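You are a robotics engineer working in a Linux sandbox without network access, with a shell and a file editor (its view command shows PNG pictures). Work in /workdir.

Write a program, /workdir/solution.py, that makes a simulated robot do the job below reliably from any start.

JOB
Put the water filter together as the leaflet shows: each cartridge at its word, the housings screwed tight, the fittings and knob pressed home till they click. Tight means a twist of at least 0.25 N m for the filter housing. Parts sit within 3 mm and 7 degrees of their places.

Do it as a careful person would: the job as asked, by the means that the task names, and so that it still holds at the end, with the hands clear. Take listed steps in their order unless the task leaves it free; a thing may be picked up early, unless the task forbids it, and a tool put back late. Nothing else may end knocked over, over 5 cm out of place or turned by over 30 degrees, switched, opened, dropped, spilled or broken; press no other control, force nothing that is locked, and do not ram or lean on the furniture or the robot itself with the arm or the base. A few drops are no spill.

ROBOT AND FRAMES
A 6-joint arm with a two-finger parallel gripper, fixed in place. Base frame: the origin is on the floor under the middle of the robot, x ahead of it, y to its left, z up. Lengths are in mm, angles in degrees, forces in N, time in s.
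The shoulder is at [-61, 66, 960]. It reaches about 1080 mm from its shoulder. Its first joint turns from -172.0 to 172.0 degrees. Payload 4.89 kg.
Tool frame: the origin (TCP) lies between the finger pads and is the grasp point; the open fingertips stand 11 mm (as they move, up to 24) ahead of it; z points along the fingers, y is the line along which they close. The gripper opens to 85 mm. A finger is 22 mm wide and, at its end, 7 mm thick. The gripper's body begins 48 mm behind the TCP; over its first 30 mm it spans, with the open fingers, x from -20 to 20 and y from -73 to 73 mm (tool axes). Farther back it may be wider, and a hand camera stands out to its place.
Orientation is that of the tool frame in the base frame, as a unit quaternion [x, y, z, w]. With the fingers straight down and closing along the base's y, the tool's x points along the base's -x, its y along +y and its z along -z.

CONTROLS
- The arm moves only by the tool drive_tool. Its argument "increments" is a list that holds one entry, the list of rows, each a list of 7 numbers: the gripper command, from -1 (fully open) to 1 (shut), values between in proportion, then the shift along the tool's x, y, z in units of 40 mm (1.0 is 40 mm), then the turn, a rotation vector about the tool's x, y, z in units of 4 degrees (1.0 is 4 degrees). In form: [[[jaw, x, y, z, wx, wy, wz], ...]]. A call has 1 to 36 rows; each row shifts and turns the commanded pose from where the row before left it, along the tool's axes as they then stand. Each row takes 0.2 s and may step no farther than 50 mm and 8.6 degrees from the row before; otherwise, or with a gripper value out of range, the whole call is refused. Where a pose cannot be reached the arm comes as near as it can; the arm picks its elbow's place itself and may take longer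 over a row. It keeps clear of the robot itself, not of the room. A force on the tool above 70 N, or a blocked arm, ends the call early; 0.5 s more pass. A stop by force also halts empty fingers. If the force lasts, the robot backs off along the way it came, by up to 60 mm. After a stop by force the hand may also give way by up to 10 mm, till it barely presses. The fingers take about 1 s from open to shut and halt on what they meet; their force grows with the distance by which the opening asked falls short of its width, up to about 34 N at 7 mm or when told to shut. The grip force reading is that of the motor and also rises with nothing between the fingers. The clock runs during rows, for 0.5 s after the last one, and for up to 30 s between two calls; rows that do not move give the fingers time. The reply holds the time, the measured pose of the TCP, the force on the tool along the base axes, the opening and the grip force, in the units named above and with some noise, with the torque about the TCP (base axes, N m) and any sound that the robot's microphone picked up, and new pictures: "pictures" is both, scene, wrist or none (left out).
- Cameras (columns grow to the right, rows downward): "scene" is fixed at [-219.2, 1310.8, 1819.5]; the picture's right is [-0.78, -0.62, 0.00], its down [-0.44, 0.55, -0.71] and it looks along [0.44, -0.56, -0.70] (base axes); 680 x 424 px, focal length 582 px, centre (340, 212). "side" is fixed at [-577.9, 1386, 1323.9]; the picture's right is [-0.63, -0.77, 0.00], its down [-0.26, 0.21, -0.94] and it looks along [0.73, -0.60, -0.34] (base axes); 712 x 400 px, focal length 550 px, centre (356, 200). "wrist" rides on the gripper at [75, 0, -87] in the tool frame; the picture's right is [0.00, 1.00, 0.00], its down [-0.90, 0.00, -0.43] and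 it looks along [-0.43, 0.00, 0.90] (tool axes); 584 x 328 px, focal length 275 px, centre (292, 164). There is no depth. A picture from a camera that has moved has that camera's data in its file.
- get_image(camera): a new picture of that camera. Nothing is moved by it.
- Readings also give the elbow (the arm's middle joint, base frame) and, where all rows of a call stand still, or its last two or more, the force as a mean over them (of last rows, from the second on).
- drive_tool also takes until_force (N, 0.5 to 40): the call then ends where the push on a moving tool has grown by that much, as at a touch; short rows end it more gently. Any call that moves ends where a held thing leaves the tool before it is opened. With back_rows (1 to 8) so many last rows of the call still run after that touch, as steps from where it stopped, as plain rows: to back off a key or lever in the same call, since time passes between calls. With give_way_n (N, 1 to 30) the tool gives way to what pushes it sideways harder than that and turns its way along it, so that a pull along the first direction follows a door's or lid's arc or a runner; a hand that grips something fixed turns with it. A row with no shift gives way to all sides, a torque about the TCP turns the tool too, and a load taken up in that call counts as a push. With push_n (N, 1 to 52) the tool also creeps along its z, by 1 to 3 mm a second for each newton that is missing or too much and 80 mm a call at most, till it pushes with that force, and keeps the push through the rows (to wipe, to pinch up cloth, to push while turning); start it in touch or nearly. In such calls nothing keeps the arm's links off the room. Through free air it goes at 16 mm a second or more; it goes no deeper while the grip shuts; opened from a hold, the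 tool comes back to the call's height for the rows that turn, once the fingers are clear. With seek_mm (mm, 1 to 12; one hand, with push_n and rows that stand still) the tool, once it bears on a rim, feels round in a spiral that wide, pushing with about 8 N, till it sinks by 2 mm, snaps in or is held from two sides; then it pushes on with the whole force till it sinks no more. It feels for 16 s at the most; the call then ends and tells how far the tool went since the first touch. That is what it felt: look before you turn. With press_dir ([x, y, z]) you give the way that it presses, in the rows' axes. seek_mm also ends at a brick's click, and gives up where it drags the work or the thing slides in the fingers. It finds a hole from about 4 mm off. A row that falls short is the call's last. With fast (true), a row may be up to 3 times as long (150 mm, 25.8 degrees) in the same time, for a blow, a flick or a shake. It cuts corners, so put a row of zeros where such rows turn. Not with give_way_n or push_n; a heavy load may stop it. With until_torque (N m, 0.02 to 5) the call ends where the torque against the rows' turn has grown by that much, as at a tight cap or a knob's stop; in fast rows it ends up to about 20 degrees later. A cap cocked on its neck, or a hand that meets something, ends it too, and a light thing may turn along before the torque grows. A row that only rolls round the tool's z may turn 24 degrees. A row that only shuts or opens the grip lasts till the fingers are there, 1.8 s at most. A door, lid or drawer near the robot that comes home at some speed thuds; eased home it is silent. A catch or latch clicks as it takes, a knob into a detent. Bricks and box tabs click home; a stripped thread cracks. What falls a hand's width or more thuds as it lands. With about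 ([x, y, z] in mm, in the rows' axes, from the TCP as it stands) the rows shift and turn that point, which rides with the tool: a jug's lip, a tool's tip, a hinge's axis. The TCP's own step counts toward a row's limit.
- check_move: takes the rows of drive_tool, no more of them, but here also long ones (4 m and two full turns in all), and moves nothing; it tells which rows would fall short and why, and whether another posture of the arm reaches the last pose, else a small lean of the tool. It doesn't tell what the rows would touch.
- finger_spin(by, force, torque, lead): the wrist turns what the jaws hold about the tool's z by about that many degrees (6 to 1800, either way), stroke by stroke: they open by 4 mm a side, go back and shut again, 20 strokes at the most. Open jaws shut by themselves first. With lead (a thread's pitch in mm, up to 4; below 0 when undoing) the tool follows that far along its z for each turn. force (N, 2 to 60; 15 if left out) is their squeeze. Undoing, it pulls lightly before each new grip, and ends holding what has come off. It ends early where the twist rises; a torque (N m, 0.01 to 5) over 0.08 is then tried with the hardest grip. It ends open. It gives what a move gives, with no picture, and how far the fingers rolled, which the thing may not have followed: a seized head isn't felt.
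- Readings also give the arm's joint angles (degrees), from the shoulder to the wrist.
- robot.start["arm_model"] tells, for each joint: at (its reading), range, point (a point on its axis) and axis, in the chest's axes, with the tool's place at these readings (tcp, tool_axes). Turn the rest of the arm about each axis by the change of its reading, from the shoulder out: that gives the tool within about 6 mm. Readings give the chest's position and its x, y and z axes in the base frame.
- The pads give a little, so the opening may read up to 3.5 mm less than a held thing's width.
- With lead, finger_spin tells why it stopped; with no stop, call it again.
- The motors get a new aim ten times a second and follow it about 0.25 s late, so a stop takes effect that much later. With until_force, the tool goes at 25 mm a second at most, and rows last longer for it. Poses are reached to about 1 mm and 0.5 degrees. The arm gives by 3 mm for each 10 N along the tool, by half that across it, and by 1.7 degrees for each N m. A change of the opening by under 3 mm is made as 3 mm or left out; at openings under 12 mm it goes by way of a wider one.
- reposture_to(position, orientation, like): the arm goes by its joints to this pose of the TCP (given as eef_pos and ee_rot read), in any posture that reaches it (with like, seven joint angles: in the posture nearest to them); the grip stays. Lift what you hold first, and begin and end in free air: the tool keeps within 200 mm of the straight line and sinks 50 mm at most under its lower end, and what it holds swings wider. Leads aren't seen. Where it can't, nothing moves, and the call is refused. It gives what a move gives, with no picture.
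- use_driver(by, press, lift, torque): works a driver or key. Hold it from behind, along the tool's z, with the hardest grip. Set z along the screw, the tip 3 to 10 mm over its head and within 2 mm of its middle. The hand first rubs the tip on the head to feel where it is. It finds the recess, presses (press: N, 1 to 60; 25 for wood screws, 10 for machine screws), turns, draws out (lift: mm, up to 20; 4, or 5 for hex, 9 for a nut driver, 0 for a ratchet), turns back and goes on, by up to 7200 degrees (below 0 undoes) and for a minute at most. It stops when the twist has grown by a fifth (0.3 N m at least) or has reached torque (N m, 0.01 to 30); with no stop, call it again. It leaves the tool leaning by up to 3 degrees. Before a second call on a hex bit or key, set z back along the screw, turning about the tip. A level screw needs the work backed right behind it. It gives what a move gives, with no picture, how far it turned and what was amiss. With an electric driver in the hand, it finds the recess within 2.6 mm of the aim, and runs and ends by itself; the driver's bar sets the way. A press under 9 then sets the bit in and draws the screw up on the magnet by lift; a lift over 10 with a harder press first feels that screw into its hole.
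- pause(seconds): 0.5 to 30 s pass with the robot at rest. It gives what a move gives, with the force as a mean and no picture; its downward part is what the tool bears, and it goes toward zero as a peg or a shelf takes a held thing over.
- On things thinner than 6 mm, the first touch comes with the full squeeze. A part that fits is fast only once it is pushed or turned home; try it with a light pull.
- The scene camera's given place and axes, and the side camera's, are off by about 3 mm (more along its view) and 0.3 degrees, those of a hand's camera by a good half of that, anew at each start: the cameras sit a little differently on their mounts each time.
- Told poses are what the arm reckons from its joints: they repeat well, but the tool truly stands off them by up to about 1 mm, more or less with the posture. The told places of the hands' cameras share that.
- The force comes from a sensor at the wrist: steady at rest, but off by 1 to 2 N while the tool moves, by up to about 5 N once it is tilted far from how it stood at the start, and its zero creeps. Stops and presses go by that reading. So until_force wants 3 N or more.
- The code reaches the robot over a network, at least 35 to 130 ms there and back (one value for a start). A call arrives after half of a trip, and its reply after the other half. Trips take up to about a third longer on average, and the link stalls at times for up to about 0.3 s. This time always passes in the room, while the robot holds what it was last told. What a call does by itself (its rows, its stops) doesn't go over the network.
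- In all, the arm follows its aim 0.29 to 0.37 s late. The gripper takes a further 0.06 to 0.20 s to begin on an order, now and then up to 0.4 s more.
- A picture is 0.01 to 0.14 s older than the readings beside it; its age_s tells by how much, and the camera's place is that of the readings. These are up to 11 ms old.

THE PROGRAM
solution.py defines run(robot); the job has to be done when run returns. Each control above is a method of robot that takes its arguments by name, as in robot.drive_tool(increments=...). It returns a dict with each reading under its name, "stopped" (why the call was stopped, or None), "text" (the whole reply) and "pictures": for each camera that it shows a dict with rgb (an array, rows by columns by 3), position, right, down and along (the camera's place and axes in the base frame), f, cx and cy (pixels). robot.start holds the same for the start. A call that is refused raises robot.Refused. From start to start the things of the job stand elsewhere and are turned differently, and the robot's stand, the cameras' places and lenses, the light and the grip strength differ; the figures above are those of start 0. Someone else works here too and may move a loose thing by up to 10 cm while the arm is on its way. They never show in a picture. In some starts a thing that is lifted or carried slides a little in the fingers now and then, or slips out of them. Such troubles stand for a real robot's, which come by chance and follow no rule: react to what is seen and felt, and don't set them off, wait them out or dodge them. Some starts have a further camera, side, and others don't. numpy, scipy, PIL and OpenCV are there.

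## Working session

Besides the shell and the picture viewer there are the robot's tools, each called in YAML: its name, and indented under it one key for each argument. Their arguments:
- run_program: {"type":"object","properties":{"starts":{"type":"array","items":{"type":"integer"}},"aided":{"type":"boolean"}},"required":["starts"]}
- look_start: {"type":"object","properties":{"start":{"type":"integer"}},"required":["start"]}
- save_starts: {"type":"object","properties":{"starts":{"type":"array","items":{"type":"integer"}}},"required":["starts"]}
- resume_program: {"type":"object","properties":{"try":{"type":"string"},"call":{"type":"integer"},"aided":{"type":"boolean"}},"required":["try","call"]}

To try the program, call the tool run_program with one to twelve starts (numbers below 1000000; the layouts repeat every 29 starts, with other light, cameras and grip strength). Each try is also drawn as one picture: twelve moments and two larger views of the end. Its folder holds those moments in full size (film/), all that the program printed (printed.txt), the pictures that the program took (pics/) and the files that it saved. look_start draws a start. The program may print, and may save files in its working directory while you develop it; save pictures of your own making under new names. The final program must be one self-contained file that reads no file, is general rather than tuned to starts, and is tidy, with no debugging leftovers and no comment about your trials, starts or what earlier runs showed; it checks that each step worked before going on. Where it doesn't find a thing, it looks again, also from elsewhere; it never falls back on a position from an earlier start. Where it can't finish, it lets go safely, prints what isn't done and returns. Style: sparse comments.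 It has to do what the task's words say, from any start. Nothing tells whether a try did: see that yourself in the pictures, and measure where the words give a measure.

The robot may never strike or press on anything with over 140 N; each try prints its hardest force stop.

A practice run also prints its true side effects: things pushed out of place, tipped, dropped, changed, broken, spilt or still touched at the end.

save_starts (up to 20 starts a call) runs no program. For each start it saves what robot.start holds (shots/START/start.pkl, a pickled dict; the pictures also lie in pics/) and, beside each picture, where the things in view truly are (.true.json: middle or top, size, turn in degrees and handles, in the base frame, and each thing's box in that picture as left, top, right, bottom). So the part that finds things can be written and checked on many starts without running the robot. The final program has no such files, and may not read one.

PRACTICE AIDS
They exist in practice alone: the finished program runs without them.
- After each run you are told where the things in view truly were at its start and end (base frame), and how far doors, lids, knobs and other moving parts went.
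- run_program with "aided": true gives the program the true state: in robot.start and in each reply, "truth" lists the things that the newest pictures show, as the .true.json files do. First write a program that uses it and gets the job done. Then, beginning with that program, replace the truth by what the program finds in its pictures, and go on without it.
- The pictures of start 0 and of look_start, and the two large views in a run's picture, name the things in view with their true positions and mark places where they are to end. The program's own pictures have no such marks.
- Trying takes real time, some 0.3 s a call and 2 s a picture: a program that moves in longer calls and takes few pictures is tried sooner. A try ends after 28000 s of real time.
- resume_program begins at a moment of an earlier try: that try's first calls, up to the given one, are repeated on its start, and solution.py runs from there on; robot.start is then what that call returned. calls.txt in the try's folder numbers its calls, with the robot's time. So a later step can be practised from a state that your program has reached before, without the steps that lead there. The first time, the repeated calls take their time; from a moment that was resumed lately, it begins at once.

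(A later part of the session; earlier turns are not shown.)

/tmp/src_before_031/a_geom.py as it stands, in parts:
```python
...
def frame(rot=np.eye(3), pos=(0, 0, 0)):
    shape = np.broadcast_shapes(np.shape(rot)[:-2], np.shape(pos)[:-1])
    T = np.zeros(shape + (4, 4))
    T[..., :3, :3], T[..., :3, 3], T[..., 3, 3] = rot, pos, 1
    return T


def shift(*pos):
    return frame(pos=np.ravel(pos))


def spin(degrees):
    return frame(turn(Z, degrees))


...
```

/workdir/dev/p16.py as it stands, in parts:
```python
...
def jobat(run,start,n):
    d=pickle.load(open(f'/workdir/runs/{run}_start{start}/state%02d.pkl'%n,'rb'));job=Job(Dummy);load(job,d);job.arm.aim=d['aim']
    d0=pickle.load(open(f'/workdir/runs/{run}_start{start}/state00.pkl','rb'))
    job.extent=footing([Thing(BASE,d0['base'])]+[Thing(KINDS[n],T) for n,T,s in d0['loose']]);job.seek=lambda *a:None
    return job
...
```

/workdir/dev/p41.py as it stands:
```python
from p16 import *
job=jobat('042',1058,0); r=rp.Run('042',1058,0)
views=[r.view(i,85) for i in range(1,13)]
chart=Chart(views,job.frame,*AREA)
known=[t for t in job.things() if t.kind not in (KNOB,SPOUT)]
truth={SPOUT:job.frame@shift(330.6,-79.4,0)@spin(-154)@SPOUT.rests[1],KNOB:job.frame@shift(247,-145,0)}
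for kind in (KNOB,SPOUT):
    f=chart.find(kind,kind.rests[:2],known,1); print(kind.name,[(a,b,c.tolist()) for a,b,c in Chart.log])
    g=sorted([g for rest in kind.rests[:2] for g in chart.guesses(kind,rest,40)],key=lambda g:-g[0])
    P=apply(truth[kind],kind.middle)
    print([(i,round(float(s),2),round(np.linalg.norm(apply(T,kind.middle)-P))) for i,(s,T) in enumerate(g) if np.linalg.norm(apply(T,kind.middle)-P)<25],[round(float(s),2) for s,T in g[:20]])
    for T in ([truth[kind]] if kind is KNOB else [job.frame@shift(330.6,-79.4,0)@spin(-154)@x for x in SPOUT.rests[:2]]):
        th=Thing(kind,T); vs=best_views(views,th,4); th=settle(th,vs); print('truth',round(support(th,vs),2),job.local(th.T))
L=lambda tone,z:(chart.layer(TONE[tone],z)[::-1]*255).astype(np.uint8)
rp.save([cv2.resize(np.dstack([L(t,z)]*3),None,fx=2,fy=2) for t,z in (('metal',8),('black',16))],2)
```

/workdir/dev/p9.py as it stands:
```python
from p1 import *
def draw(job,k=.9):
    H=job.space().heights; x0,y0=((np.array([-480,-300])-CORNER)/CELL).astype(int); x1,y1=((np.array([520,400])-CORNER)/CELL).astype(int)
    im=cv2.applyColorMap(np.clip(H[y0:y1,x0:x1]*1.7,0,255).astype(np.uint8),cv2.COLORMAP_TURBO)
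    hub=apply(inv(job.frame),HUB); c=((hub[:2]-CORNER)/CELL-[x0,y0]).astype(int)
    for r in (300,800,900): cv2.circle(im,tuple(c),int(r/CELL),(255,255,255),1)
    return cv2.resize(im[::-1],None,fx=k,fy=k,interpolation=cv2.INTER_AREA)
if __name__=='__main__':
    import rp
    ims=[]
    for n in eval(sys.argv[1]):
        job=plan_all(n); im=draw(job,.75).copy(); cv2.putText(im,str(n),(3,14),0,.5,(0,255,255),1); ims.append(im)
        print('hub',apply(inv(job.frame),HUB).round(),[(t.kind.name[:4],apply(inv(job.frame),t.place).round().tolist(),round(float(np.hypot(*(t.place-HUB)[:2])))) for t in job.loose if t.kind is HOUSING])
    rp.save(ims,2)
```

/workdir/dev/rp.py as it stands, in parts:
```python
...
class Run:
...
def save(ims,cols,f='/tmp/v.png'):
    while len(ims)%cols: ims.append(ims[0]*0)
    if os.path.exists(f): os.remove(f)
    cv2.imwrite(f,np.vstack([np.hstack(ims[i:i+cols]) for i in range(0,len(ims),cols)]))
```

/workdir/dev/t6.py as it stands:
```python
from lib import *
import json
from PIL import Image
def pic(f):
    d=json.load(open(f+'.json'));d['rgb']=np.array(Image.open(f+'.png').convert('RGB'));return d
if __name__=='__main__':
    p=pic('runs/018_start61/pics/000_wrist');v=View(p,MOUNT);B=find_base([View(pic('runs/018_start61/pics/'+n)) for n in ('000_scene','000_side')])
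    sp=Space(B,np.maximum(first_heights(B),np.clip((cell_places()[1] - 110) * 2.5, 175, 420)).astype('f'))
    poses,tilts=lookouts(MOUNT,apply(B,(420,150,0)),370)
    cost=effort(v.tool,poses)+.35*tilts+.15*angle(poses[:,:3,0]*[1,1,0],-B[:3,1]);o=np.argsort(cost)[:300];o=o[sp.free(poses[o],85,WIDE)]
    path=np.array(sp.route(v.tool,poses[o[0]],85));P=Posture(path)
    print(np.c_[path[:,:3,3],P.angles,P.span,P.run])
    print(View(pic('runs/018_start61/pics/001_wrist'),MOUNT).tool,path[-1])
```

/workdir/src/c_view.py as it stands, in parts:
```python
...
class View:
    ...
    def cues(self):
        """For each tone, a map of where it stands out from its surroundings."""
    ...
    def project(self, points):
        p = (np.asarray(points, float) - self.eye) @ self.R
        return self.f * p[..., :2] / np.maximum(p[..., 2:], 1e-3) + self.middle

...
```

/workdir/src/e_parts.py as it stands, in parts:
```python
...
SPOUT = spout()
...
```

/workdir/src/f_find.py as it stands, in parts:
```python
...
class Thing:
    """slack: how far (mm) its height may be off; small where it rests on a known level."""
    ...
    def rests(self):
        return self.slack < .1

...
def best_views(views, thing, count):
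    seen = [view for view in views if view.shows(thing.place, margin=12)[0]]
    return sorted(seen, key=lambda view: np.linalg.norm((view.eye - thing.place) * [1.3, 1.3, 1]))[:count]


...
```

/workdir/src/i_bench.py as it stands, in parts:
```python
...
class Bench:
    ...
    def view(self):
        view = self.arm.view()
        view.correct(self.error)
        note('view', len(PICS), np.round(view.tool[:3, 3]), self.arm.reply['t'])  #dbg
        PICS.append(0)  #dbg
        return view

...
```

```bash
cd /workdir; cat src/f_find*.py
```

```text
def fit(solid, T, views, spans, others=(), prior=None, camera=False):
    """Draw the outline onto the pictures' edges. spans: how far to search (px) in each round.

    prior: a pose, a pivot and a 6 x 6 weight that hold the fit to it. With camera, the hand
    camera's mounting error is fitted too and the views are corrected for it.
    """
    for span in spans:
        pivot = T[:3, 3] if prior is None else apply(T @ inv(prior[0]), prior[1])
        A, b = np.diag([1e-2] * 3 + [3.] * 3 + [.05] * 3 + [1e4] * 3), np.zeros(12)
        A[3:6, 3:6] += 1e7 * solid.round * np.outer(T[:3, 2], T[:3, 2])
        for view in views:
            edges = Outline(view, solid, T, others)
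            if len(edges) < 3:
                continue
            miss, weight = edges.search(span)
            rate = edges.rates()
            J = np.hstack([rate, np.cross(edges.points - pivot, rate),
                           -rate @ view.R, -np.cross(edges.points - view.eye, rate) @ view.R])
            weight = weight / (1 + (3 * miss / span / edges.zoom) ** 2)
            A += J.T @ (J * weight[:, None])
            b += J.T @ (weight * miss)
        if prior is not None:
            A[:6, :6] += prior[2]
            back = Rotation.from_matrix(prior[0][:3, :3] @ T[:3, :3].T).as_rotvec()
            b[:6] += prior[2] @ np.r_[prior[1] - pivot, back]
        n = 12 if camera else 6
        step = np.linalg.solve(A[:n, :n], b[:n])
        T = nudge(T, step[:6], pivot)
        for view in views if camera else ():
            view.correct(view.error @ nudge(np.eye(4), step[6:], np.zeros(3)))
    return T


def scan(solid, T, views, moves, others=()):
    """The pose, of T after each of some small moves, whose outline the views show best."""
    score = np.zeros(len(moves))
    for view in views:
        edges = Outline(view, solid, T, others)
        if len(edges):
            score += edges.evidence(view.project(apply(moves, edges.points)).swapaxes(0, 1))[0].sum(0)
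    return moves[score.argmax()] @ T


def slides(T, xs, ys=(0,), turns=(0,)):
    """Moves along the x and y axes of T, with turns about its z axis."""
    x, y, degrees = (a.ravel() for a in np.meshgrid(xs, ys, turns))
    return T @ frame(turn(Z, degrees), np.column_stack([x, y, 0 * x])) @ inv(T)


def level(T, pivot=None, slack=0.01):
    """A prior that lets a pose slide and turn on its support, and leave it by about slack (mm)."""
    firm = 1 / slack ** 2
    return T, T[:3, 3] if pivot is None else pivot, np.diag([0, 0, firm, 400 * firm, 400 * firm, 0])


def match(solid, T, view, others=(), span=1.2):
    """The share of the expected outline that the view shows, and how long that outline is."""
    edges = Outline(view, solid, T, others)
    if len(edges) < 3:
        return 0, 0
    miss, weight = edges.search(span)
    return float(np.mean(weight * (np.abs(miss) < span * edges.zoom))), len(edges)


def base_guesses(view):
    """Poses of the base at which the row of coloured ports fits a view, the best first."""
    _, _, stats, middles = cv2.connectedComponentsWithStats((view.tones['green'] > 100).astype(np.uint8))
    spots = view.ground(middles[1:][stats[1:, cv2.CC_STAT_AREA] < 900], TABLE + 35)
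    spots = spots[np.linalg.norm(spots - HUB, axis=1) < 1100]
    if not len(spots):
        return []
    R = turn(Z, np.arange(0, 360, 1.5))
    T = np.concatenate([frame(R, spots[:, None] - R @ (x, PORT_Y, 35)).reshape(-1, 4, 4) for x in (-40, 40)])
    score = 0
    for x, tone in PORTS.items():
        if tone != 'metal':
            blurred = cv2.dilate(view.tones[tone], np.ones((3, 3)))
            score = score + sample(blurred, view.project(apply(T, (x, PORT_Y, 35)))) / 7
    slab = [(x, y, DECK) for x in (-135, -43, 43, 135) for y in (-15, 20, 55)]
    score = score * sample(view.tones['white'], view.project(apply(T, slab))).mean(1)
    return [T[i] for i in np.argsort(-score)[:2] if score[i] > .35]


def find_base(views):
    best, found = .6, None
    for view in views:
        for T in base_guesses(view):
            T = fit(BASE.solid, T, [view], (5, 4, 3, 2), prior=level(T))
            share, length = match(BASE.solid, T, view, span=2)
            if share > best and length > 150:
                best, found = share, T
    return found


# ---------------------------------------------------------------- finding things

class Thing:
    """slack: how far (mm) its height may be off; small where it rests on a known level."""

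    def __init__(self, kind, T, slack=.01):
        self.kind, self.T, self.slack = kind, T, slack
        self.share, self.site = 1, None
        self.doubts = self.surprises = self.rolls = 0
        self.laid = self.strayed = False

    @property
    def place(self):
        return apply(self.T, self.kind.middle)

    @property
    def rests(self):
        return self.slack < .1

    def meets(self, other, depth=3):
        gap = np.linalg.norm(self.place - other.place)
        if gap > self.kind.radius + other.kind.radius:
            return False
        if self.kind is other.kind and gap < 8:
            return True
        small, large = sorted((self, other), key=lambda thing: thing.kind.radius)
        if large.kind is LEAFLET:
            x, y, _ = apply(inv(large.T) @ small.T, small.kind.points).T
            return np.mean((np.abs(x) < 215) & (y > -3) & (y < 170)) > .3
        points = small.kind.points
        if small.T[2, 2] > .99:
            points = points[points[:, 2] > min(13, points[:, 2].max() - 1)]
        inside = large.kind.solid.distance(apply(inv(large.T) @ small.T, points))
        return np.mean(inside < -depth) > .04 or self.kind is other.kind and np.mean(inside < 1) > .4


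def screens(things, near, reach=70):
    """Those of the things that may hide a part of near."""
    def close(thing):
        gap = thing.place - near.place
        return thing is not near and np.linalg.norm(gap[:2]) < thing.kind.radius + near.kind.radius + reach
    return [(thing.kind.solid, thing.T) for thing in things if close(thing)]


def support(thing, views, others=(), span=1.3):
    """The share of a thing's outline that the views show."""
    share, length = np.array([match(thing.kind.solid, thing.T, view, others, span) for view in views]).reshape(-1, 2).T
    return share @ length / (length.sum() + 8)


def brightness(thing, view):
    """How bright a thing shows against what lies around it. Something black is darker than a shadow."""
    middle = view.project(thing.place)
    spokes = view.project(apply(thing.T, thing.kind.points)) - middle
    ring = 1.5 * np.linalg.norm(spokes, axis=1).max() * (turn(Z, np.arange(0, 360, 6)) @ X)[:, :2]
    return np.median(sample(view.light, middle + .8 * spokes)) / np.median(sample(view.light, middle + ring))


def best_views(views, thing, count):
    seen = [view for view in views if view.shows(thing.place, margin=12)[0]]
    return sorted(seen, key=lambda view: np.linalg.norm((view.eye - thing.place) * [1.3, 1.3, 1]))[:count]


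def settle(thing, views, others=(), reach=4):
    """The thing with its pose fitted to views in which it may be off by about reach (mm)."""
    solid = thing.kind.solid
    zoom = max(view.zoom(np.linalg.norm(view.eye - thing.place)) for view in views)
    steps = np.linspace(-reach, reach, 2 * int(reach * zoom / 1.3) + 1)
    T = scan(solid, thing.T, views, slides(np.eye(4), steps, steps), others)
    T = fit(solid, T, views, (3.5, 3, 2.5, 2, 1.5, 1.5), others, level(T, apply(T, thing.kind.middle), thing.slack))
    return Thing(thing.kind, T, thing.slack)


def read_dial(T, view):
    """The gauge's pose T, turned so that the needle points as in the view; None if that doesn't show it."""
    degrees, offsets, radii = np.arange(360.), np.arange(-1.4, 1.5, .14), np.arange(1.5, 11, .75)
    strips = [(r, offset + side, 34.6) for offset in offsets for side in (0, -1.8, 1.8) for r in radii]
    points = apply(T @ spin(degrees), strips)
    if T[2, 2] < .9 or not view.shows(points[::20, ::50].reshape(-1, 3)).all():
        return None
    pale = sample(view.colour, view.project(points))[..., 1:].sum(-1).reshape(len(degrees), len(offsets), 3, -1)
    streak = np.sort(pale[:, :, 1:].min(2) - pale[:, :, 0])[..., :-2].mean(-1).max(1)
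    if streak.max() < 25:
        return None
    off = wrap(degrees - streak.argmax())
    weight = np.maximum(streak - .9 * streak.max(), 0) * (np.abs(off) < 10)
    return T @ spin(streak.argmax() + weight @ off / weight.sum() - NEEDLE)


def label_is_low(T, view, others):
    """Whether a cartridge at T shows its label at the wrong end. The label breaks the run of its pleats."""
    around = T @ spin(heading(apply(inv(T), view.eye)) + np.arange(-50, 51, 2))
    points = apply(around, [(18.4, 0, z + step) for z in (28, 43, 57.5) for step in (-3.5, 0, 3.5)])
    colours = sample(view.colour, view.project(points)).reshape(-1, 3, 9) / view.level
    low, middle, high = colours[view.shows(points, others).reshape(-1, 9).all(1)].swapaxes(0, 1)
    return np.abs(low - middle).sum() > 1.7 * np.abs(high - middle).sum() + 5


def find_leaflet(views, bench):
    T = bench @ shift(0, 220, 0)
    for moves in ((0,), np.arange(-75, 110, 1.5), np.arange(-7, 7, .5)), (np.arange(-150, 150, 1.5),):
        T = scan(LEAFLET.solid, T, views, slides(T, *moves))
    leaflet = settle(Thing(LEAFLET, T), views)
    return [leaflet] if support(leaflet, views) > .15 else []


def sunk(kind, T):
    """Whether a pose in the bench's frame reaches below its top, other than where its front edge may be."""
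    _, y, z = apply(T, kind.points).T
    return np.any((z < -3) & (y > -170))


def at_rest(thing, bench):
    """The thing put exactly into the one of its rests that it is near, or None."""
    T, near = inv(bench) @ thing.T, []
    if thing.kind is KNOB and T[2, 2] < -.5:
        T = T @ KNOB.end_for_end
    for rest in thing.kind.rests:
        if thing.kind.repeat == 0 and abs(rest[2, 2]) < .9:
            rest = rest @ spin(heading(rest[2, :3]) - heading(T[2, :3]))
        R = T[:3, :3] @ rest[:3, :3].T
        S = spin(np.degrees(np.arctan2(R[1, 0] - R[0, 1], R[0, 0] + R[1, 1]))) @ rest
        gap = apply(T, thing.kind.middle) - apply(S, thing.kind.middle)
        S = moved(S, gap * [1, 1, 0])
        if abs(gap[2]) < 3.5 and apart(S, T) < np.clip(300 / thing.kind.radius, 5, 14) and not sunk(thing.kind, S):
            near.append((abs(gap[2]), Thing(thing.kind, bench @ S)))
    return min(near, key=lambda option: option[0])[1] if near else None


def tipped(thing):
    """The thing tipped to each side in turn, or rolled, with its lowest point as high as it was."""
    low = apply(thing.T, thing.kind.points)[:, 2].min()
    for way, degrees in itertools.product(range(0, 360, 60), (10, 20)):
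        T = nudge(thing.T, np.r_[0, 0, 0, np.radians(degrees) * turn(Z, way) @ X], thing.place)
        yield Thing(thing.kind, moved(T, (low - apply(T, thing.kind.points)[:, 2].min()) * Z), thing.slack)
    for degrees in (-80, -60, -45, -30, 30, 45, 60, 80) if thing.kind is SPOUT else ():
        if apply(thing.T @ spin(degrees), thing.kind.points)[:, 2].min() > low - 3:
            yield Thing(thing.kind, thing.T @ spin(degrees), thing.slack)


def knob_rests(thing, view, floors):
    """The knob, whose outline tells little of how it lies, in each rest along a view's line of sight."""
    if thing.kind is KNOB:
        for floor, rest in itertools.product(floors, [UPRIGHT, *(spin(np.arange(0, 180, 30)) @ KNOB.rests[1])]):
            middle = apply(rest, KNOB.middle)
            yield Thing(KNOB, moved(rest, view.ground(view.project(thing.place), floor + middle[2]) - middle))


def tumbled(thing, views, count=30):
    """A small coloured thing in those of all its turns in which it best covers the patch of its colour."""
    kind = thing.kind
    tone = {ELBOW: 'blue', STOPPER: 'red', LINK: 'green'}.get(kind)
    if not tone or len(views) < 2:
        return []
    points = kind.points[kind.points[:, 2] > 11.6]
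    points = np.random.default_rng(0).permutation(points)[:150]
    patches, A, b = [], .01 * np.eye(3), .01 * thing.place
    for view in views:
        _, labels = cv2.connectedComponents((view.tones[tone] > 127).astype(np.uint8))
        under = sample(labels.astype(np.float32), np.rint(view.project(apply(thing.T, points)))).astype(int)
        if not under.any():
            return []
        patches.append(labels == np.bincount(under[under > 0]).argmax())
        ray = view.rays(np.argwhere(patches[-1]).mean(0)[::-1])
        across = np.eye(3) - np.outer(ray, ray)
        A, b = A + across, b + across @ view.eye
    R = Rotation.random(4000, random_state=0).as_matrix()
    poses, costs = frame(R, np.linalg.solve(A, b) - R @ points.mean(0)), 0
    for view, patch in zip(views, patches):
        uv = view.project(apply(poses, points)).astype(np.float32)
        costs += sample(ndimage.distance_transform_edt(~patch).astype(np.float32), uv).mean(1)
        rim = np.argwhere(patch & ~ndimage.binary_erosion(patch))[::3, ::-1].astype(np.float32)
        costs += np.mean([np.linalg.norm(uv - pixel, axis=-1).min(1) for pixel in rim], 0)
    return [Thing(kind, T, 3) for T in poses[np.argsort(costs)[:count]]]


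def odd_rests(kind):
    """Poses in which a thing may lie on or lean against others."""
    if kind is SEAL:
        options = [(UPRIGHT, lean) for lean in ((0, 21), (0, 42), (18, 0), (40, 0), (24, 12), (14, DECK), (27, DECK))]
    else:
        options = itertools.product(kind.rests[:4], ((-22, 0), (22, 0), (0, BLOCK_TOP + 4), (0, 42)))
    rests = [shift(0, 0, DECK + 1)]
    for rest, (pitch, height) in options:
        T = frame(turn(Y, pitch)) @ rest
        if rest[2, 2] < .9 or not pitch or kind is SEAL:
            rests.append(moved(T, (height - apply(T, kind.points)[:, 2].min()) * Z))
    return rests


def pattern(kind, rest):
    """How a thing at rest looks from above: points, their tones, and weights for and against."""
    points = apply(rest, kind.points)
    cell = np.clip(kind.radius / 30, 1.2, 4)
    low, high = points.min(0) - 12, points.max(0) + 12
    x, y = np.meshgrid(np.arange(low[0], high[0], cell), np.arange(low[1], high[1], cell))
    eye = 1e5 * Z
    rays = unit(np.column_stack([x.ravel(), y.ravel(), 0 * x.ravel()]) - eye)
    depth, piece = (a.reshape(x.shape) for a in kind.solid.cast(apply(inv(rest), eye), rays @ rest[:3, :3]))
    tone, z = kind.solid.tone[piece], eye[2] + depth * rays[:, 2].reshape(x.shape)
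    telling = (piece >= 0) & (tone != TONE['grey'])
    nearest = tuple(ndimage.distance_transform_edt(~telling, return_distances=False, return_indices=True))
    tone = np.where(telling, tone, np.bincount(tone[telling]).argmax())
    z, gap = z[nearest], cell * ndimage.distance_transform_edt(piece < 0)
    picks = [np.flatnonzero(mask) for mask in (telling, (gap > 3.5) & (gap < 8.5) | (piece >= 0) & ~telling)]
    picks = [np.random.default_rng(0).permutation(pick)[:int(40 + kind.radius * 1.2)] for pick in picks]
    weight = np.r_[np.full(len(picks[0]), 1 / len(picks[0])), np.full(len(picks[1]), -.8 / len(picks[1]))]
    pick = np.concatenate(picks)
    return np.column_stack([x.flat[pick], y.flat[pick], z.flat[pick]]), tone.flat[pick], weight


class Chart:
    """Views laid over one another on level planes above a part of the bench."""

    def __init__(self, views, bench, low, high, cell=2.5):
        self.views, self.bench, self.low, self.cell = views, bench, np.array(low, float), cell
        self.size = tuple(((np.array(high) - self.low) / cell).astype(int))
        self.layers, self.weights = {}, {}

    def warp(self, view, image, z):
        origin = apply(self.bench, (*self.low, z)) - view.eye
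        lens = np.array([[view.f, 0, view.middle[0]], [0, view.f, view.middle[1]], [0, 0, 1]])
        H = lens @ view.R.T @ np.column_stack([self.bench[:3, :2] * self.cell, origin])
        return shares(cv2.warpPerspective(image, H, self.size, flags=cv2.INTER_LINEAR | cv2.WARP_INVERSE_MAP))

    def layer(self, tone, z):
        if z not in self.weights:
            x, y = np.meshgrid(*(self.low[i] + self.cell * np.arange(self.size[i], dtype=np.float32) for i in (0, 1)))
            eyes = [apply(inv(self.bench), view.eye).tolist() for view in self.views]
            weights = [self.warp(view, view.clear, z) / (1 + ((x - e[0]) ** 2 + (y - e[1]) ** 2) / (e[2] - z) ** 2) ** 3
                       * (e[2] > z + 40) for view, e in zip(self.views, eyes)]
            self.weights[z] = levels(np.array(weights) / (sum(weights) + .01))
        if (tone, z) not in self.layers:
            self.layers[tone, z] = sum(shares(weight) * self.warp(view, view.cues[TONES[tone]], z)
                                       for view, weight in zip(self.views, self.weights[z]))
        return self.layers[tone, z]

    def blank(self, things):
        """Take the colours of known things out of the views."""
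        for view, thing in itertools.product(self.views, things):
            tones = np.unique(thing.kind.solid.tone)
            view.blank(apply(thing.T, thing.kind.points), tones[VIVID[tones]])
        self.layers.clear()

    def guesses(self, kind, rest, count):
        """The poses, all turns of rest, at which the chart looks most like the kind."""
        points, tones, weights = pattern(kind, rest)
        centre = apply(rest, kind.middle) * [1, 1, 0]
        repeat = kind.repeat if rest[2, 2] > .99 else 360
        turns = np.arange(0, repeat or 1, np.clip(330 / kind.radius, 3, 15))
        pad = int(np.linalg.norm((points - centre)[:, :2], axis=1).max() / self.cell) + 2
        keys = [(tone, 4 * round(z / 4)) for tone, z in zip(tones, points[:, 2])]
        padded = {key: np.pad(self.layer(*key), pad, 'edge') for key in set(keys)}
        w, h = self.size
        best, best_turn = np.full((h, w), -1, np.float32), np.zeros((h, w))
        for degrees in turns:
            score = np.zeros((h, w), np.float32)
            cells = np.rint(apply(spin(degrees), points - centre)[:, :2] / self.cell).astype(int) + pad
            for key, (i, j), weight in zip(keys, cells, weights):
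                score = cv2.scaleAdd(padded[key][j:j + h, i:i + w], weight, score)
            best_turn[score > best] = degrees
            best = np.maximum(best, score)
        peaks = np.argwhere((best == cv2.dilate(best, disc(7 / self.cell))) & (best > .08))
        peaks = peaks[np.argsort(-best[tuple(peaks.T)])[:count]]
        return [(best[j, i], self.bench @ shift(*(self.low + self.cell * np.array([i, j])), 0)
                 @ spin(best_turn[j, i]) @ shift(-centre) @ rest) for j, i in peaks]

    def find(self, kind, rests, known, count=1, tries=6, enough=.3, slack=.01):
        """Up to count things of a kind that lie clear of the known ones, the surest first."""
        guesses = [guess for rest in rests for guess in self.guesses(kind, rest, 7 * tries)]
        tried = []
        for score, T in sorted(guesses, key=lambda guess: -guess[0]):
            sure = [guessed for share, guessed, _ in tried if share > .55]
            if len(sure) >= count and (score < .8 * min(sure) or len(tried) >= tries + 2 * count - 2):
                break
            thing = Thing(kind, T)
            views = best_views(self.views, thing, 4)
            if len(tried) >= tries + 2 * count + (12 if kind.radius < 35 else -2) or not views:
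                continue
            if sunk(kind, inv(self.bench) @ T) or any(thing.meets(other, 6) for other in known):
                continue
            others = screens(known, thing)
            starts = [T]
            if T[2, 2] < .5 and kind.repeat == 0:
                starts.append(nudge(T, np.r_[0, 0, 0, np.pi * Z], thing.place))
            fits = [settle(Thing(kind, S, slack), views, others, max(4, kind.radius / 12)) for S in starts]
            tried.append(max(((support(thing, views, others), score, thing) for thing in fits), key=lambda t: t[0]))
        found = []
        Chart.log = [(round(a, 2), round(float(b), 2), apply(inv(self.bench), c.place).round()) for a, b, c in tried]  #dbg
        for share, score, thing in sorted(tried, key=lambda t: -t[0] - .5 * t[1]):
            if share > enough and len(found) < count and not any(thing.meets(other) for other in known + found):
                found.append(thing)
                thing.share = share
        return found

    def filled(self, z):
        """Where no view looks through the level z onto the bare bench."""
        return np.max([self.warp(view, view.bare, z) for view in self.views], 0) < .7
```

```bash
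cd /workdir; cat src/i_bench*.py; sed -n 1,140p src/c_view*.py
```

```text
# ---------------------------------------------------------------- keeping track of the bench

class Changed(Exception):
    """Things are not as they were taken to be, so the step has to be planned anew."""


class Stuck(Exception):
    """The job can't go on."""


KIT = [(HOUSING, 3), *((kind, 1) for kind in CARTRIDGES[::-1]), (SEAL, 3), (LINK, 2), (ELBOW, 1), (STOPPER, 1),
       (GAUGE, 1), (KNOB, 1), (SPOUT, 1)]
TOUR = ((420, 150), (420, -70), (240, -80), (240, 170), (60, 170), (60, -80), (-110, -70), (-110, 150), (-290, 130),
        (-290, -60))
AREA = np.array([(-420, -290), (480, 370)])


def weights(axes, shifts, turns):
    """A fit's 6 x 6 prior weight from weights along and about three axes."""
    return linalg.block_diag(axes @ np.diag(shifts) @ axes.T, axes @ np.diag(turns) @ axes.T)


class Bench:
    """Knows where things are, and moves the hand about to look at them."""

    def __init__(self, robot):
        self.arm, self.error = Arm(robot), np.eye(4)
        self.base, self.loose, self.fitted, self.failures = None, [], [], []
        self.frame, self.strange, self.cover, self.disturbed = None, None, 0, False

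    def things(self, *without):
        fitted = [Thing(site.kind, self.base.T @ site.home) for site in self.fitted]
        return [thing for thing in [self.base, *self.loose, *fitted] if thing not in without]

    def space(self, *without):
        heights = stamped(np.maximum(self.strange, self.cover), self.frame, self.things(*without))
        return Space(self.frame, heights, self.failures)

    def view(self):
        view = self.arm.view()
        view.correct(self.error)
        note('view', len(PICS), np.round(view.tool[:3, 3]), self.arm.reply['t'])  #dbg
        PICS.append(0)  #dbg
        return view

    def travel(self, space, T, width):
        """Bring the empty hand to pose T with that opening, and take a view. None if there is no way."""
        arm = self.arm
        if width < arm.opening and not space.free(arm.aim, width, TIGHT)[0]:
            arm.line(space.raised(arm.aim, width), 12)
        path = space.way(arm.aim, T, min(width, arm.opening))
        if path is None:
            return None
        jaws = [width] if abs(width - arm.jaws) > 1 else []
        if not arm.follow(jaws + path if width < arm.opening else path + jaws, look=True):
            note('travel cut', arm.reply['text'], T, arm.pose)  #dbg
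            self.failures.append(T)
            arm.line(moved(arm.aim, 30 * Z), 15)
            return None
        return self.view()

    def look_at(self, target, distance, space=None, facing=None, tilt=0, unlike=None):
        """A view of a point; if possible with the camera's side of the hand facing that way, or unlike a view."""
        space, width = space or self.space(), max(self.arm.opening, 50)
        for reach in (distance, distance + 50, distance + 120):
            poses, tilts = lookouts(self.arm.mount, target, reach)
            cost = effort(self.arm.aim, poses) + .35 * np.abs(tilts - tilt)
            if facing is not None:
                cost += .15 * angle(poses[:, :3, 0] * [1, 1, 0], facing)
            if unlike is not None:
                eyes = apply(poses, self.arm.mount[:3, 3])
                cost += .6 * np.maximum(28 - angle(eyes - target, unlike.eye - target), 0)
            order = np.argsort(cost)[:300]
            for index in order[space.free(poses[order], width, WIDE)][:3]:
                view = self.travel(space, poses[index], width)
                if view:
                    return view
        return None

    def look_round(self, target, distance):
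        """Views of a point from two sides."""
        space = self.space()
        first = self.look_at(target, distance, space, tilt=15)
        second = first and self.look_at(target, distance, space, tilt=15, unlike=first)
        return [view for view in (first, second) if view]

    def tour(self, stops, space):
        views = [self.look_at(apply(self.frame, (x, y, 0)), 370, space, -self.frame[:3, 1]) for x, y in stops]
        return [view for view in views if view]

    def first_sight(self):
        """The base's pose from the first pictures, or from views to either side."""
        arm = self.arm
        pictures = arm.robot.start['pictures']
        T = find_base([self.view()]) if 'wrist' in pictures else None
        if T is None:
            T = find_base([View(picture) for name, picture in pictures.items() if name != 'wrist'])
        slew = Posture(arm.aim).angles[0]
        if slew < -100:
            arm.line(nudge(arm.aim, np.radians([0, 0, 0, 0, 0, -100 - slew]), HUB))
        start = moved(arm.aim, max(TABLE + 350 - arm.aim[2, 3], 0) * Z)
        for degrees in (90, 180, -90, 0):
            if T is None:
                arm.line(start @ spin(degrees), look=True)
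                T = find_base([self.view()])
        if T is None:
            raise Stuck('the filter base was not found')
        return T

    def survey(self):
        """Look over the whole bench, calibrate the hand camera on the base, and find the kit."""
        T = self.frame = self.first_sight()
        self.base, self.strange = Thing(BASE, T), first_heights(T)
        self.cover = first_cover(T, self.arm.aim)
        space = self.space()
        views = self.tour(TOUR, space)
        T = fit(BASE.solid, T, views, (10, 10, 8, 6, 4), prior=level(T))
        close = [self.look_at(apply(T, 30 * Z), 280, space, side * T[:3, 0], 20) for side in (-1, 1)]
        views += [view for view in close if view]
        T = fit(BASE.solid, T, views, (8, 8, 6, 6, 5, 4, 4, 3, 3, 2, 2, 1.5, 1.5), prior=level(T), camera=True)
        self.error, self.frame, self.base = views[0].error, T, Thing(BASE, T)
        self.loose = find_leaflet(views, T)
        chart = Chart(views[:], T, *AREA)
        for kind, count in [(BLOCK, 1), (RACK, 1), *KIT]:
            self.loose += chart.find(kind, kind.rests[:2], self.things(), count)
        note('survey', [(t.kind.name[:4], round(float(t.share), 2)) for t in self.loose])  #dbg
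        views += [View(picture) for name, picture in self.arm.robot.start['pictures'].items() if name == 'scene']
        self.strange = strange_heights(views, T, self.things(), False)
        self.take_stock(chart)
        self.strange = strange_heights(views, T, self.things(), all(self.count(kind) == count for kind, count in KIT))

    def review(self, lenience=0):
        """Look over the bench again, for a part that falls may knock others about."""
        note('REVIEW')  #dbg
        self.cover, self.disturbed = 60, False
        views = self.tour(TOUR, self.space())
        self.refind_base(views)
        for thing in self.loose:
            near, others = best_views(views, thing, 4), screens(self.things(), thing)
            if near and thing.kind.fans and not thing.site:
                thing.share = support(settle(thing, near, others, 2), near, others)
        note('shares', [(t.kind.name[:4], round(float(t.share), 2)) for t in self.loose if t.share < .48])  #dbg
        self.take_stock(Chart(views, self.frame, *AREA), lenience)

    def take_stock(self, chart, lenience=0):
        """Look closely at the parts that showed poorly, and search for those that are missing."""
        self.cover = 60
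        for thing in [thing for thing in self.loose if thing.kind.fans and thing.share < .48]:
            self.loose.remove(thing)
            self.admit(thing, lenience)
        for kind, count in KIT:
            if self.count(kind) < count:
                self.search(chart, kind, count - self.count(kind), lenience=lenience)
        self.cover = 0

    def count(self, kind):
        return sum(thing.kind is kind for thing in self.things())

    def admit(self, thing, lenience=0):
        """Look closely at what may be a thing, and take it up if it is one."""
        self.loose.append(thing)
        views = self.look_round(thing.place, 190 + thing.kind.radius)
        self.loose.remove(thing)
        if not views:
            return None
        others = screens(self.things(), thing)
        thing.slack = 3
        lengthwise = moved(np.eye(4), np.outer(np.arange(-.6, .6, .016) * thing.kind.radius, thing.T[:3, 2]))
        if thing.kind in CARTRIDGES and abs(thing.T[2, 2]) < .7:
            thing.T = scan(thing.kind.solid, settle(thing, views, others).T, views, lengthwise, others)

        def refined(start):
            return settle(settle(start, views, others), views, others, 2)

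        def shown(fitted):
            wedged = any(fitted.meets(other, .5) for other in self.things())
            low = sunk(fitted.kind, inv(self.frame) @ fitted.T)
            return support(fitted, views, others) + .08 * fitted.rests - .08 * wedged - .15 * low

        fits = [refined(thing)]
        if shown(fits[0]) < .55 or thing.kind is SPOUT:
            fits.append(max(map(refined, tipped(thing)), key=shown))
        if shown(fits[-1]) < .6:
            fits += sorted(map(refined, tumbled(thing, views)), key=shown)[-2:]
        fits += [settle(rest, views, others) for rest in knob_rests(thing, views[0], TABLE + np.r_[0, BLOCK_TOP, DECK])]
        fits += [settle(rest, views, others, 2) for start in (thing, *fits) if (rest := at_rest(start, self.frame))]
        thing = max(fits, key=lambda fitted: shown(fitted) + .04 * (fitted is fits[0]))
        thing.slack, share = min(thing.slack, .2), support(thing, views, others)
        resting = thing.rests  #dbg
        note('admit', thing.kind.name, round(share, 2), bool(resting), self.local(thing.T))  #dbg
        shadowy = thing.kind is KNOB and np.mean([brightness(thing, view) for view in views]) > .62
        if share + lenience < (.38 if thing.rests else .43) + .13 * shadowy:
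            return None
        if any(thing.meets(other) for other in self.things()):
            return None
        self.loose.append(thing)
        thing.strayed, self.strange = True, explained(self.strange, self.frame, thing)
        return thing

    def search(self, chart, kind, count=1, mirages=(), lenience=0):
        """Find things of a kind in a chart, however they lie, but not where mirages of them are."""
        found, mirages = [], list(mirages)
        chart.blank([thing for thing in self.things() if thing.kind is kind])
        for rests, tries, slack in ((kind.rests, 40, .01), (odd_rests(kind), 12, 3)):
            for thing in chart.find(kind, rests, self.things() + mirages, count + 1, tries, .27, slack):
                if len(found) < count:
                    found += filter(None, [self.admit(thing, lenience)])
            if len(found) == count:
                break
        return found

    def seek(self, kind, near=None, mirages=()):
        """Find a thing that has gone astray: near a point, else anywhere on the bench."""
        note('seek', kind.name, near)  #dbg
        self.cover = 100 if kind.radius > 40 else 45
        try:
            found = []
            if near is not None:
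                centre = apply(inv(self.frame), near) * [1, 1, 0]
                views = self.look_round(apply(self.frame, centre), 340)
                low, high = np.clip([centre[:2] - 190, centre[:2] + 190], *AREA)
                found = self.search(Chart(views, self.frame, low, high), kind, 1, mirages) if views else []
            for offset, lenience in (((0, 0), 0), ((-45, 40), .07)):
                if not found:
                    views = self.tour(np.add(TOUR, offset), self.space())
                    found = self.search(Chart(views, self.frame, *AREA), kind, 1, mirages, lenience)
            return found[0] if found else None
        finally:
            self.cover = 0

    def lose(self, thing, near):
        self.loose.remove(thing)
        found = self.seek(thing.kind, near, [thing] if thing.doubts > 2 else [])
        if found:
            found.doubts = thing.doubts + (np.linalg.norm(found.place - thing.place) < 6)
            found.rolls, found.laid = thing.rolls, thing.laid and np.linalg.norm(found.place - thing.place) < 15
        raise Changed

    def confirm(self, thing, views):
        """Refit a thing to close views of it, and make sure that its neighbours are still in place."""
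        others = screens(self.things(thing), thing)
        seen = settle(thing, views, others)
        share = support(seen, views[-1:], others)
        if thing.rests and share < .55:
            for rest in knob_rests(seen, views[-1], [apply(seen.T, seen.kind.points)[:, 2].min()]):
                rest = settle(rest, views, others)
                if (better := support(rest, views[-1:], others)) > share + .1:
                    seen, share = rest, better - .1
                    note('other rest', round(better, 2), self.local(rest.T))  #dbg
        note('confirm', thing.kind.name, round(share, 2), np.round(seen.place - thing.place, 1), round(float(apart(seen.T, thing.T)), 1))  #dbg
        if share < .27 and thing.doubts < 2:
            self.lose(thing, thing.place)
        if share >= .27:
            thing.T = seen.T
        for other in self.loose:
            gap = np.linalg.norm(other.place - thing.place) - other.kind.radius
            if other is not thing and other.kind.fans and not other.doubts and gap < 130:
                share, length = match(other.kind.solid, other.T, views[-1], screens(self.things(), other, 150), 3)
                if length > 45 and share < .13:
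                    note('neighbour', other.kind.name, round(share, 2), length)  #dbg
                    self.lose(other, other.place)

    def sight_base(self, view, spot, others=()):
        """The base's pose as this view has it around a spot on it."""
        T = self.base.T
        others = [*others, *screens(self.things(), self.base, 0)]
        prior = T, apply(T, spot), weights(np.eye(3), (8, 8, 8), (3e6, 3e6, 2e5))
        seen = fit(BASE.solid, T, [view], (3.5, 3, 2.5, 2, 1.5, 1.5), others, prior)
        share, length = match(BASE.solid, seen, view, others, 1.5)
        note('base', round(share, 2), length, np.round(apply(inv(T) @ seen, spot) - spot, 1), round(float(heading((inv(T) @ seen)[:3, 0])), 2))  #dbg
        if length < 60 or length < 125 and .16 < share < .3:
            return T
        if share < .3:
            return None
        self.base.T = frame(turn(Z, heading(seen[:3, 0])), (*seen[:2, 3], TABLE))
        return seen

    def refind_base(self, views):
        before, T = self.base.T, find_base(views)
        T = before if T is None else T
        others = screens(self.things(), self.base, 0)
        self.base.T = fit(BASE.solid, T, views, (10, 8, 6, 4, 3, 2, 1.5), others, level(T))
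        for thing in self.loose:
            if thing.site:
                thing.T = self.base.T @ inv(before) @ thing.T

    def local(self, T):  #dbg
        T = inv(self.base.T) @ T  #dbg
        return np.round(T[:3, 3], 1), 'tilt', round(float(angle(T[:3, 2], Z)), 1), 'yaw', round(float(heading(T[:3, 0] if abs(T[2, 2]) > .7 else T[:3, 2])), 1)  #dbg


# ---------------------------------------------------------------- pictures

PALEST, GLOSS = 3.2, .7


def ramp(x, low, high):
    return np.clip((x - low) / (high - low), 0, 1)


def levels(share):
    """An image of shares from 0 to 1, packed into bytes."""
    return np.clip(share * 255 + .5, 0, 255).astype(np.uint8)


def shares(image):
    return image * np.float32(1 / 255) if image.dtype == np.uint8 else image


def sample(image, uv):
    uv = np.asarray(uv, np.float32)
    flat = uv.reshape(-1, 2)
    rows = -(-len(flat) // 4096)
    grid = np.zeros((rows * 4096 if rows > 1 else max(len(flat), 1), 2), np.float32)
    grid[:len(flat)] = flat
    out = cv2.remap(image, grid.reshape(max(rows, 1), -1, 2), None, cv2.INTER_LINEAR,
                    borderMode=cv2.BORDER_REPLICATE)
    return shares(out.reshape(len(grid), -1)[:len(flat)].reshape(uv.shape[:-1] + image.shape[2:]))


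def disc(radius):
    n = int(radius + .5)
    return (np.hypot(*np.mgrid[-n:n + 1, -n:n + 1]) <= radius + .3).astype(np.uint8)


def camera_pose(picture):
    axes = np.column_stack([picture[k] for k in ('right', 'down', 'along')])
    return frame(Rotation.from_matrix(axes).as_matrix(), picture['position'])


class View:
    """A picture with its camera, its colour classes and, on the wrist, the fingers before it."""

    def __init__(self, picture, mount=None, width=85):
        self.rgb = np.asarray(picture['rgb'])
        self.f, self.middle = picture['f'], np.array([picture['cx'], picture['cy']]) - .5
        self.size = np.array(self.rgb.shape[1::-1])
        self.told = camera_pose(picture)
        self.tool = None if mount is None else self.told @ inv(mount)
        self.fingers = None if mount is None else fingers(round(width))
        self.correct(np.eye(4))
        self.classify()

    def correct(self, error):
        self.error, self.pose = error, self.told @ error
        self.eye, self.R = self.pose[:3, 3], self.pose[:3, :3]

    def classify(self):
        rgb = self.rgb.astype(np.float32)
        smooth = cv2.GaussianBlur(rgb, (0, 0), .7)
        few = smooth[::4, ::4].reshape(-1, 3)
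        few = few[(few.max(1) > 55) & (few.max(1) < 245)]
        logs = np.log(few + 1)
        tint = logs - logs.mean(1, keepdims=True)
        cast = np.array([.08, 0, -.08])
        for width in (.15, .1, .06, .06):
            weight = np.exp(-np.sum((tint - cast) ** 2, 1) / (2 * width ** 2)) + 1e-12
            cast = weight @ tint / weight.sum()
        self.level = float(np.exp(weight @ logs.mean(1) / weight.sum()))
        gain = np.exp(-cast).astype(np.float32)
        balanced = smooth * (gain + (1 - gain) * ramp(smooth.min(2, keepdims=True), 215, 250))
        hue, _, value = cv2.split(cv2.cvtColor(balanced, cv2.COLOR_RGB2HSV))
        sat = (value - balanced.min(2)) / (value + 8)
        light = value / self.level

        def band(middle, half, soft):
            return ramp(np.abs(wrap(hue - middle)), half + soft, half)

        plain, dark = ramp(sat, .42, .27), levels(ramp(light, 1.1, .7))
        self.tones = {'red': levels(band(0, 13, 6) * ramp(sat, .3, .5)),
                      'green': levels(band(125, 40, 20) * ramp(sat, .18, .38)),
                      'blue': levels(band(218, 22, 15) * ramp(sat, .22, .42)),
                      'glass': levels(band(218, 30, 20) * ramp(sat, .06, .2)),
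                      'orange': levels(band(21, 7, 6) * ramp(sat, .4, .56)),
                      'wood': levels(band(30, 12, 8) * ramp(sat, .17, .3) * ramp(sat, .78, .65)),
                      'white': levels(plain * ramp(light, .35, .65)),
                      'black': levels(ramp(light, .85, .55) * ramp(sat, .5, .35)),
                      'grey': levels(plain), 'hole': dark, 'hand': dark}
        self.light, self.pallor = light, levels(balanced.min(2) / self.level / PALEST)
        self.colour = cv2.GaussianBlur(rgb, (0, 0), .55)

    def clear(self):
        """Where the fingers don't hide the bench."""
        uv = np.stack(np.meshgrid(*(np.arange(n // 4) * 4 + 1.5 for n in self.size)), -1)
        clear = np.isinf(self.screened(self.rays(uv.reshape(-1, 2)))).reshape(uv.shape[:2]).astype(np.float32)
        return levels(cv2.resize(cv2.erode(clear, np.ones((3, 3))), tuple(self.size)))

    def bare(self):
        """Where the picture shows a wide, even surface."""
        smooth = np.log(cv2.GaussianBlur(self.rgb.astype(np.float32), (0, 0), 1.1) + 25)
        slope = np.hypot(cv2.Sobel(smooth, -1, 1, 0), cv2.Sobel(smooth, -1, 0, 1)).max(2) / 8
        even = (slope < np.clip(3.2 * np.percentile(slope, 30), .012, .025)) & (self.clear > 127)
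        _, labels, stats, _ = cv2.connectedComponentsWithStats(
            cv2.morphologyEx(even.astype(np.uint8), cv2.MORPH_OPEN, disc(2.5)), connectivity=4)
        wide = (stats[labels, cv2.CC_STAT_AREA] > 9000) & (labels > 0)
        return cv2.morphologyEx(levels(wide), cv2.MORPH_CLOSE, disc(2))

    def cues(self):
        """For each tone, a map of where it stands out from its surroundings."""
        def relative(image):
            small = cv2.medianBlur(np.clip(image[::2, ::2] * 80, 8, 255).astype(np.uint8), 51)
            return image * 80 / cv2.resize(small, tuple(self.size))
        plain, busy = shares(self.tones['grey']), 1 - shares(self.bare)
        dark = levels(ramp(relative(self.light), .85, .55) * busy)
        floor = cv2.morphologyEx(self.light, cv2.MORPH_OPEN, disc(np.clip(11 * self.f / (self.eye[2] - TABLE), 3, 25)))
        return {**self.tones, 'black': dark, 'hole': dark,
                'white': levels(ramp(relative(PALEST * shares(self.pallor)), 1, 1.25) * plain * busy),
                'metal': levels(ramp(self.light / (floor + .05), 1.03, 1.35) * plain)}

    def blank(self, points, tones):
        """Take some tones out of the picture where it shows the points."""
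        uv = self.project(points)
        columns, rows = np.rint(uv[self.inside(uv)]).astype(int).T
        mask = np.zeros(self.light.shape, np.uint8)
        mask[rows, columns] = 1
        mask = cv2.dilate(mask, disc(min(3 * self.f / np.linalg.norm(points[0] - self.eye), 8)))
        for tone in tones:
            self.tones[TONES[tone]][mask > 0] = 0

    def zoom(self, distance):
        """By how much tolerances in pixels widen for what is that near."""
        return max(1, self.f / distance / 1.3)

    def project(self, points):
        p = (np.asarray(points, float) - self.eye) @ self.R
        return self.f * p[..., :2] / np.maximum(p[..., 2:], 1e-3) + self.middle
```

```bash
cd /workdir/dev; export OMP_NUM_THREADS=1; cat p16.py; cat rp.py | head -80; time python p41.py
```

```text
from p9 import *
import rp
def jobat(run,start,n):
    d=pickle.load(open(f'/workdir/runs/{run}_start{start}/state%02d.pkl'%n,'rb'));job=Job(Dummy);load(job,d);job.arm.aim=d['aim']
    d0=pickle.load(open(f'/workdir/runs/{run}_start{start}/state00.pkl','rb'))
    job.extent=footing([Thing(BASE,d0['base'])]+[Thing(KINDS[n],T) for n,T,s in d0['loose']]);job.seek=lambda *a:None
    return job
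def cases():
    a=jobat('027',141,10);b=jobat('027',134,5);c=jobat('027',137,6);d=jobat('027',119,0)
    p=[t for t in b.loose if t.kind is CARTRIDGES[2]][0];p.T=b.base.T@shift(-196.6,61.7,0)@spin(31.4)@lying(18.8)
    far=max((t for t in c.loose if t.kind is HOUSING),key=lambda t:np.linalg.norm(t.place-HUB))
    return [(a,[t for t in a.loose if t.kind is LINK][0]),(b,p),(c,far),(d,[t for t in d.loose if t.kind is ELBOW][0])]
if __name__=='__main__':
    ims=[]
    for job,part in cases():
        im=draw(job,.75).copy();ims.append(im)
        pl=job.planner(part);print(part.kind.name,job.local(part.T),pl.start.picks.costs.min(),np.isfinite(pl.start.picks.costs).sum(),np.hypot(*(part.place-HUB)[:2]))
    rp.save(ims,2)
from t6 import *
import re
class Run:
    def __init__(s,run,start,state=0):
        s.d=f'/workdir/runs/{run}_start{start}/'
        s.files=sorted((f[:-4] for f in glob.glob(s.d+'pics/*_wrist.png')),key=lambda f:int(f.split('/')[-1].split('_')[0]))
        s.st=pickle.load(open(s.d+'state%02d.pkl'%state,'rb')); s.base=s.st['base']
        s.log=open(s.d+'log.txt').read().split('\n')
        s.map={};j=0
        for l in s.log:
            m=re.match(r'view (\d+) \[(.*)\]',l)
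            if m:
                t=np.array(m[2].split(),float)
                while np.linalg.norm((camera_pose(json.load(open(s.files[j]+'.json')))@inv(MOUNT))[:3,3]-t)>6: j+=1
                s.map[int(m[1])]=j;j+=1
    def view(s,i,w=30):
        v=View(pic(s.files[s.map[i]]),MOUNT,w); v.correct(s.st['error']); return v
def overlay(v,items,k=3,crop=None):
    im=cv2.resize(v.rgb,None,fx=k,fy=k,interpolation=cv2.INTER_CUBIC)[...,::-1].copy(); pts=[]
    for solid,T,col in items:
        e=Outline(v,solid,T); pts.append(e.uv)
        for u in e.uv: cv2.circle(im,tuple(((u+.5)*k-.5).round().astype(int)),1,col,-1)
    if crop:
        c=((np.vstack(pts).min(0)+np.vstack(pts).max(0))/2*k).astype(int); w,h=crop
        x=int(np.clip(c[0]-w//2,0,im.shape[1]-w));y=int(np.clip(c[1]-h//2,0,im.shape[0]-h)); im=im[y:y+h,x:x+w]
    return im
def save(ims,cols,f='/tmp/v.png'):
    while len(ims)%cols: ims.append(ims[0]*0)
    if os.path.exists(f): os.remove(f)
    cv2.imwrite(f,np.vstack([np.hstack(ims[i:i+cols]) for i in range(0,len(ims),cols)]))
knob [(np.float64(0.3), 0.7, [-336.0, -203.0, 13.0]), (np.float64(0.19), 0.65, [-276.0, -73.0, 13.0]), (np.float64(0.43), 0.63, [-389.0, 41.0, 13.0]), (np.float64(0.2), 0.62, [-338.0, -206.0, 9.0]), (np.float64(0.14), 0.62, [-159.0, 54.0, 13.0]), (np.float64(0.15), 0.59, [-277.0, -72.0, 8.0]), (np.float64(0.25), 0.58, [-285.0, 22.0, 9.0]), (np.float64(0.16), 0.58, [-161.0, 59.0, 9.0]), (np.float64(0.16), 0.57, [-59.0, -108.0, 13.0]), (np.float64(0.22), 0.57, [-189.0, 46.0, 9.0]), (np.float64(0.33), 0.56, [-283.0, 17.0, 13.0]), (np.float64(0.11), 0.56, [417.0, 81.0, 13.0]), (np.float64(0.16), 0.56, [29.0, -102.0, 13.0]), (np.float64(0.2), 0.56, [-192.0, 45.0, 13.0]), (np.float64(0.17), 0.56, [346.0, -44.0, 13.0]), (np.float64(0.2), 0.55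, [160.0, -51.0, 13.0]), (np.float64(0.27), 0.54, [-93.0, -141.0, 9.0]), (np.float64(0.14), 0.54, [-96.0, -139.0, 13.0]), (np.float64(0.12), 0.53, [341.0, -45.0, 9.0]), (np.float64(0.32), 0.53, [-389.0, 39.0, 9.0])]
[(30, 0.51, 7), (49, 0.48, 18), (51, 0.48, 5), (60, 0.46, 15), (61, 0.45, 8), (66, 0.44, 23)] [0.72, 0.7, 0.65, 0.63, 0.62, 0.62, 0.59, 0.58, 0.58, 0.58, 0.57, 0.57, 0.56, 0.56, 0.56, 0.56, 0.56, 0.56, 0.55, 0.55]
truth 0.48 (array([ 247.4, -141.9,    0. ]), 'tilt', 0.0, 'yaw', -0.0)
spout [(np.float64(0.09), 0.36, [-249.0, 298.0, 8.0]), (np.float64(0.21), 0.35, [-401.0, 26.0, 8.0]), (np.float64(0.25), 0.34, [-423.0, 54.0, 8.0]), (np.float64(0.26), 0.33, [-379.0, 98.0, 8.0]), (np.float64(0.26), 0.33, [-407.0, 77.0, 8.0]), (np.float64(0.29), 0.32, [-422.0, 116.0, 8.0])]
[] [0.44, 0.44, 0.43, 0.41, 0.39, 0.39, 0.38, 0.38, 0.38, 0.38, 0.38, 0.38, 0.37, 0.37, 0.37, 0.37, 0.36, 0.36, 0.36, 0.35]
truth 0.41 (array([330.5, -75.8,  12.3]), 'tilt', 94.1, 'yaw', -153.2)
truth 0.54 (array([330.3, -76.1,  12.3]), 'tilt', 94.1, 'yaw', -153.5)
real	0m11.474s
user	0m11.104s
sys	0m0.384s
```

```bash
cd /workdir/dev; export OMP_NUM_THREADS=1; cat > p43.py <<'E'
from p16 import *
job=jobat('042',1058,0); r=rp.Run('042',1058,0)
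views=[r.view(i,85) for i in range(1,13)]
T=job.frame@shift(330.6,-79.4,0)@spin(-154)@SPOUT.rests[1]
th=Thing(SPOUT,T); vs=best_views(views,th,3)
ims=[]
for v in vs:
    c=v.project(th.place).astype(int); x=int(np.clip(c[0]-100,0,584-200)); y=int(np.clip(c[1]-80,0,328-160))
    ims.append(cv2.resize(v.rgb[y:y+160,x:x+200,::-1],None,fx=2.5,fy=2.5))
for v in vs:
    c=v.project(th.place).astype(int); x=int(np.clip(c[0]-100,0,584-200)); y=int(np.clip(c[1]-80,0,328-160))
    ims.append(cv2.resize(np.dstack([v.cues['metal']]*3)[y:y+160,x:x+200],None,fx=2.5,fy=2.5))
rp.save(ims,3)
E
python p43.py; grep -n "SPOUT" ../src/e_parts.py; sed -n '/^SPOUT/,/^$/p' ../src/e_parts.py
```

```text
127:SPOUT = spout()
147:            [Site(GAUGE, 0, PORT_Y)], [Site(KNOB, 98, PORT_Y, 30, mouth=11)], [Site(SPOUT, 130, PORT_Y)]]
SPOUT = spout()
```

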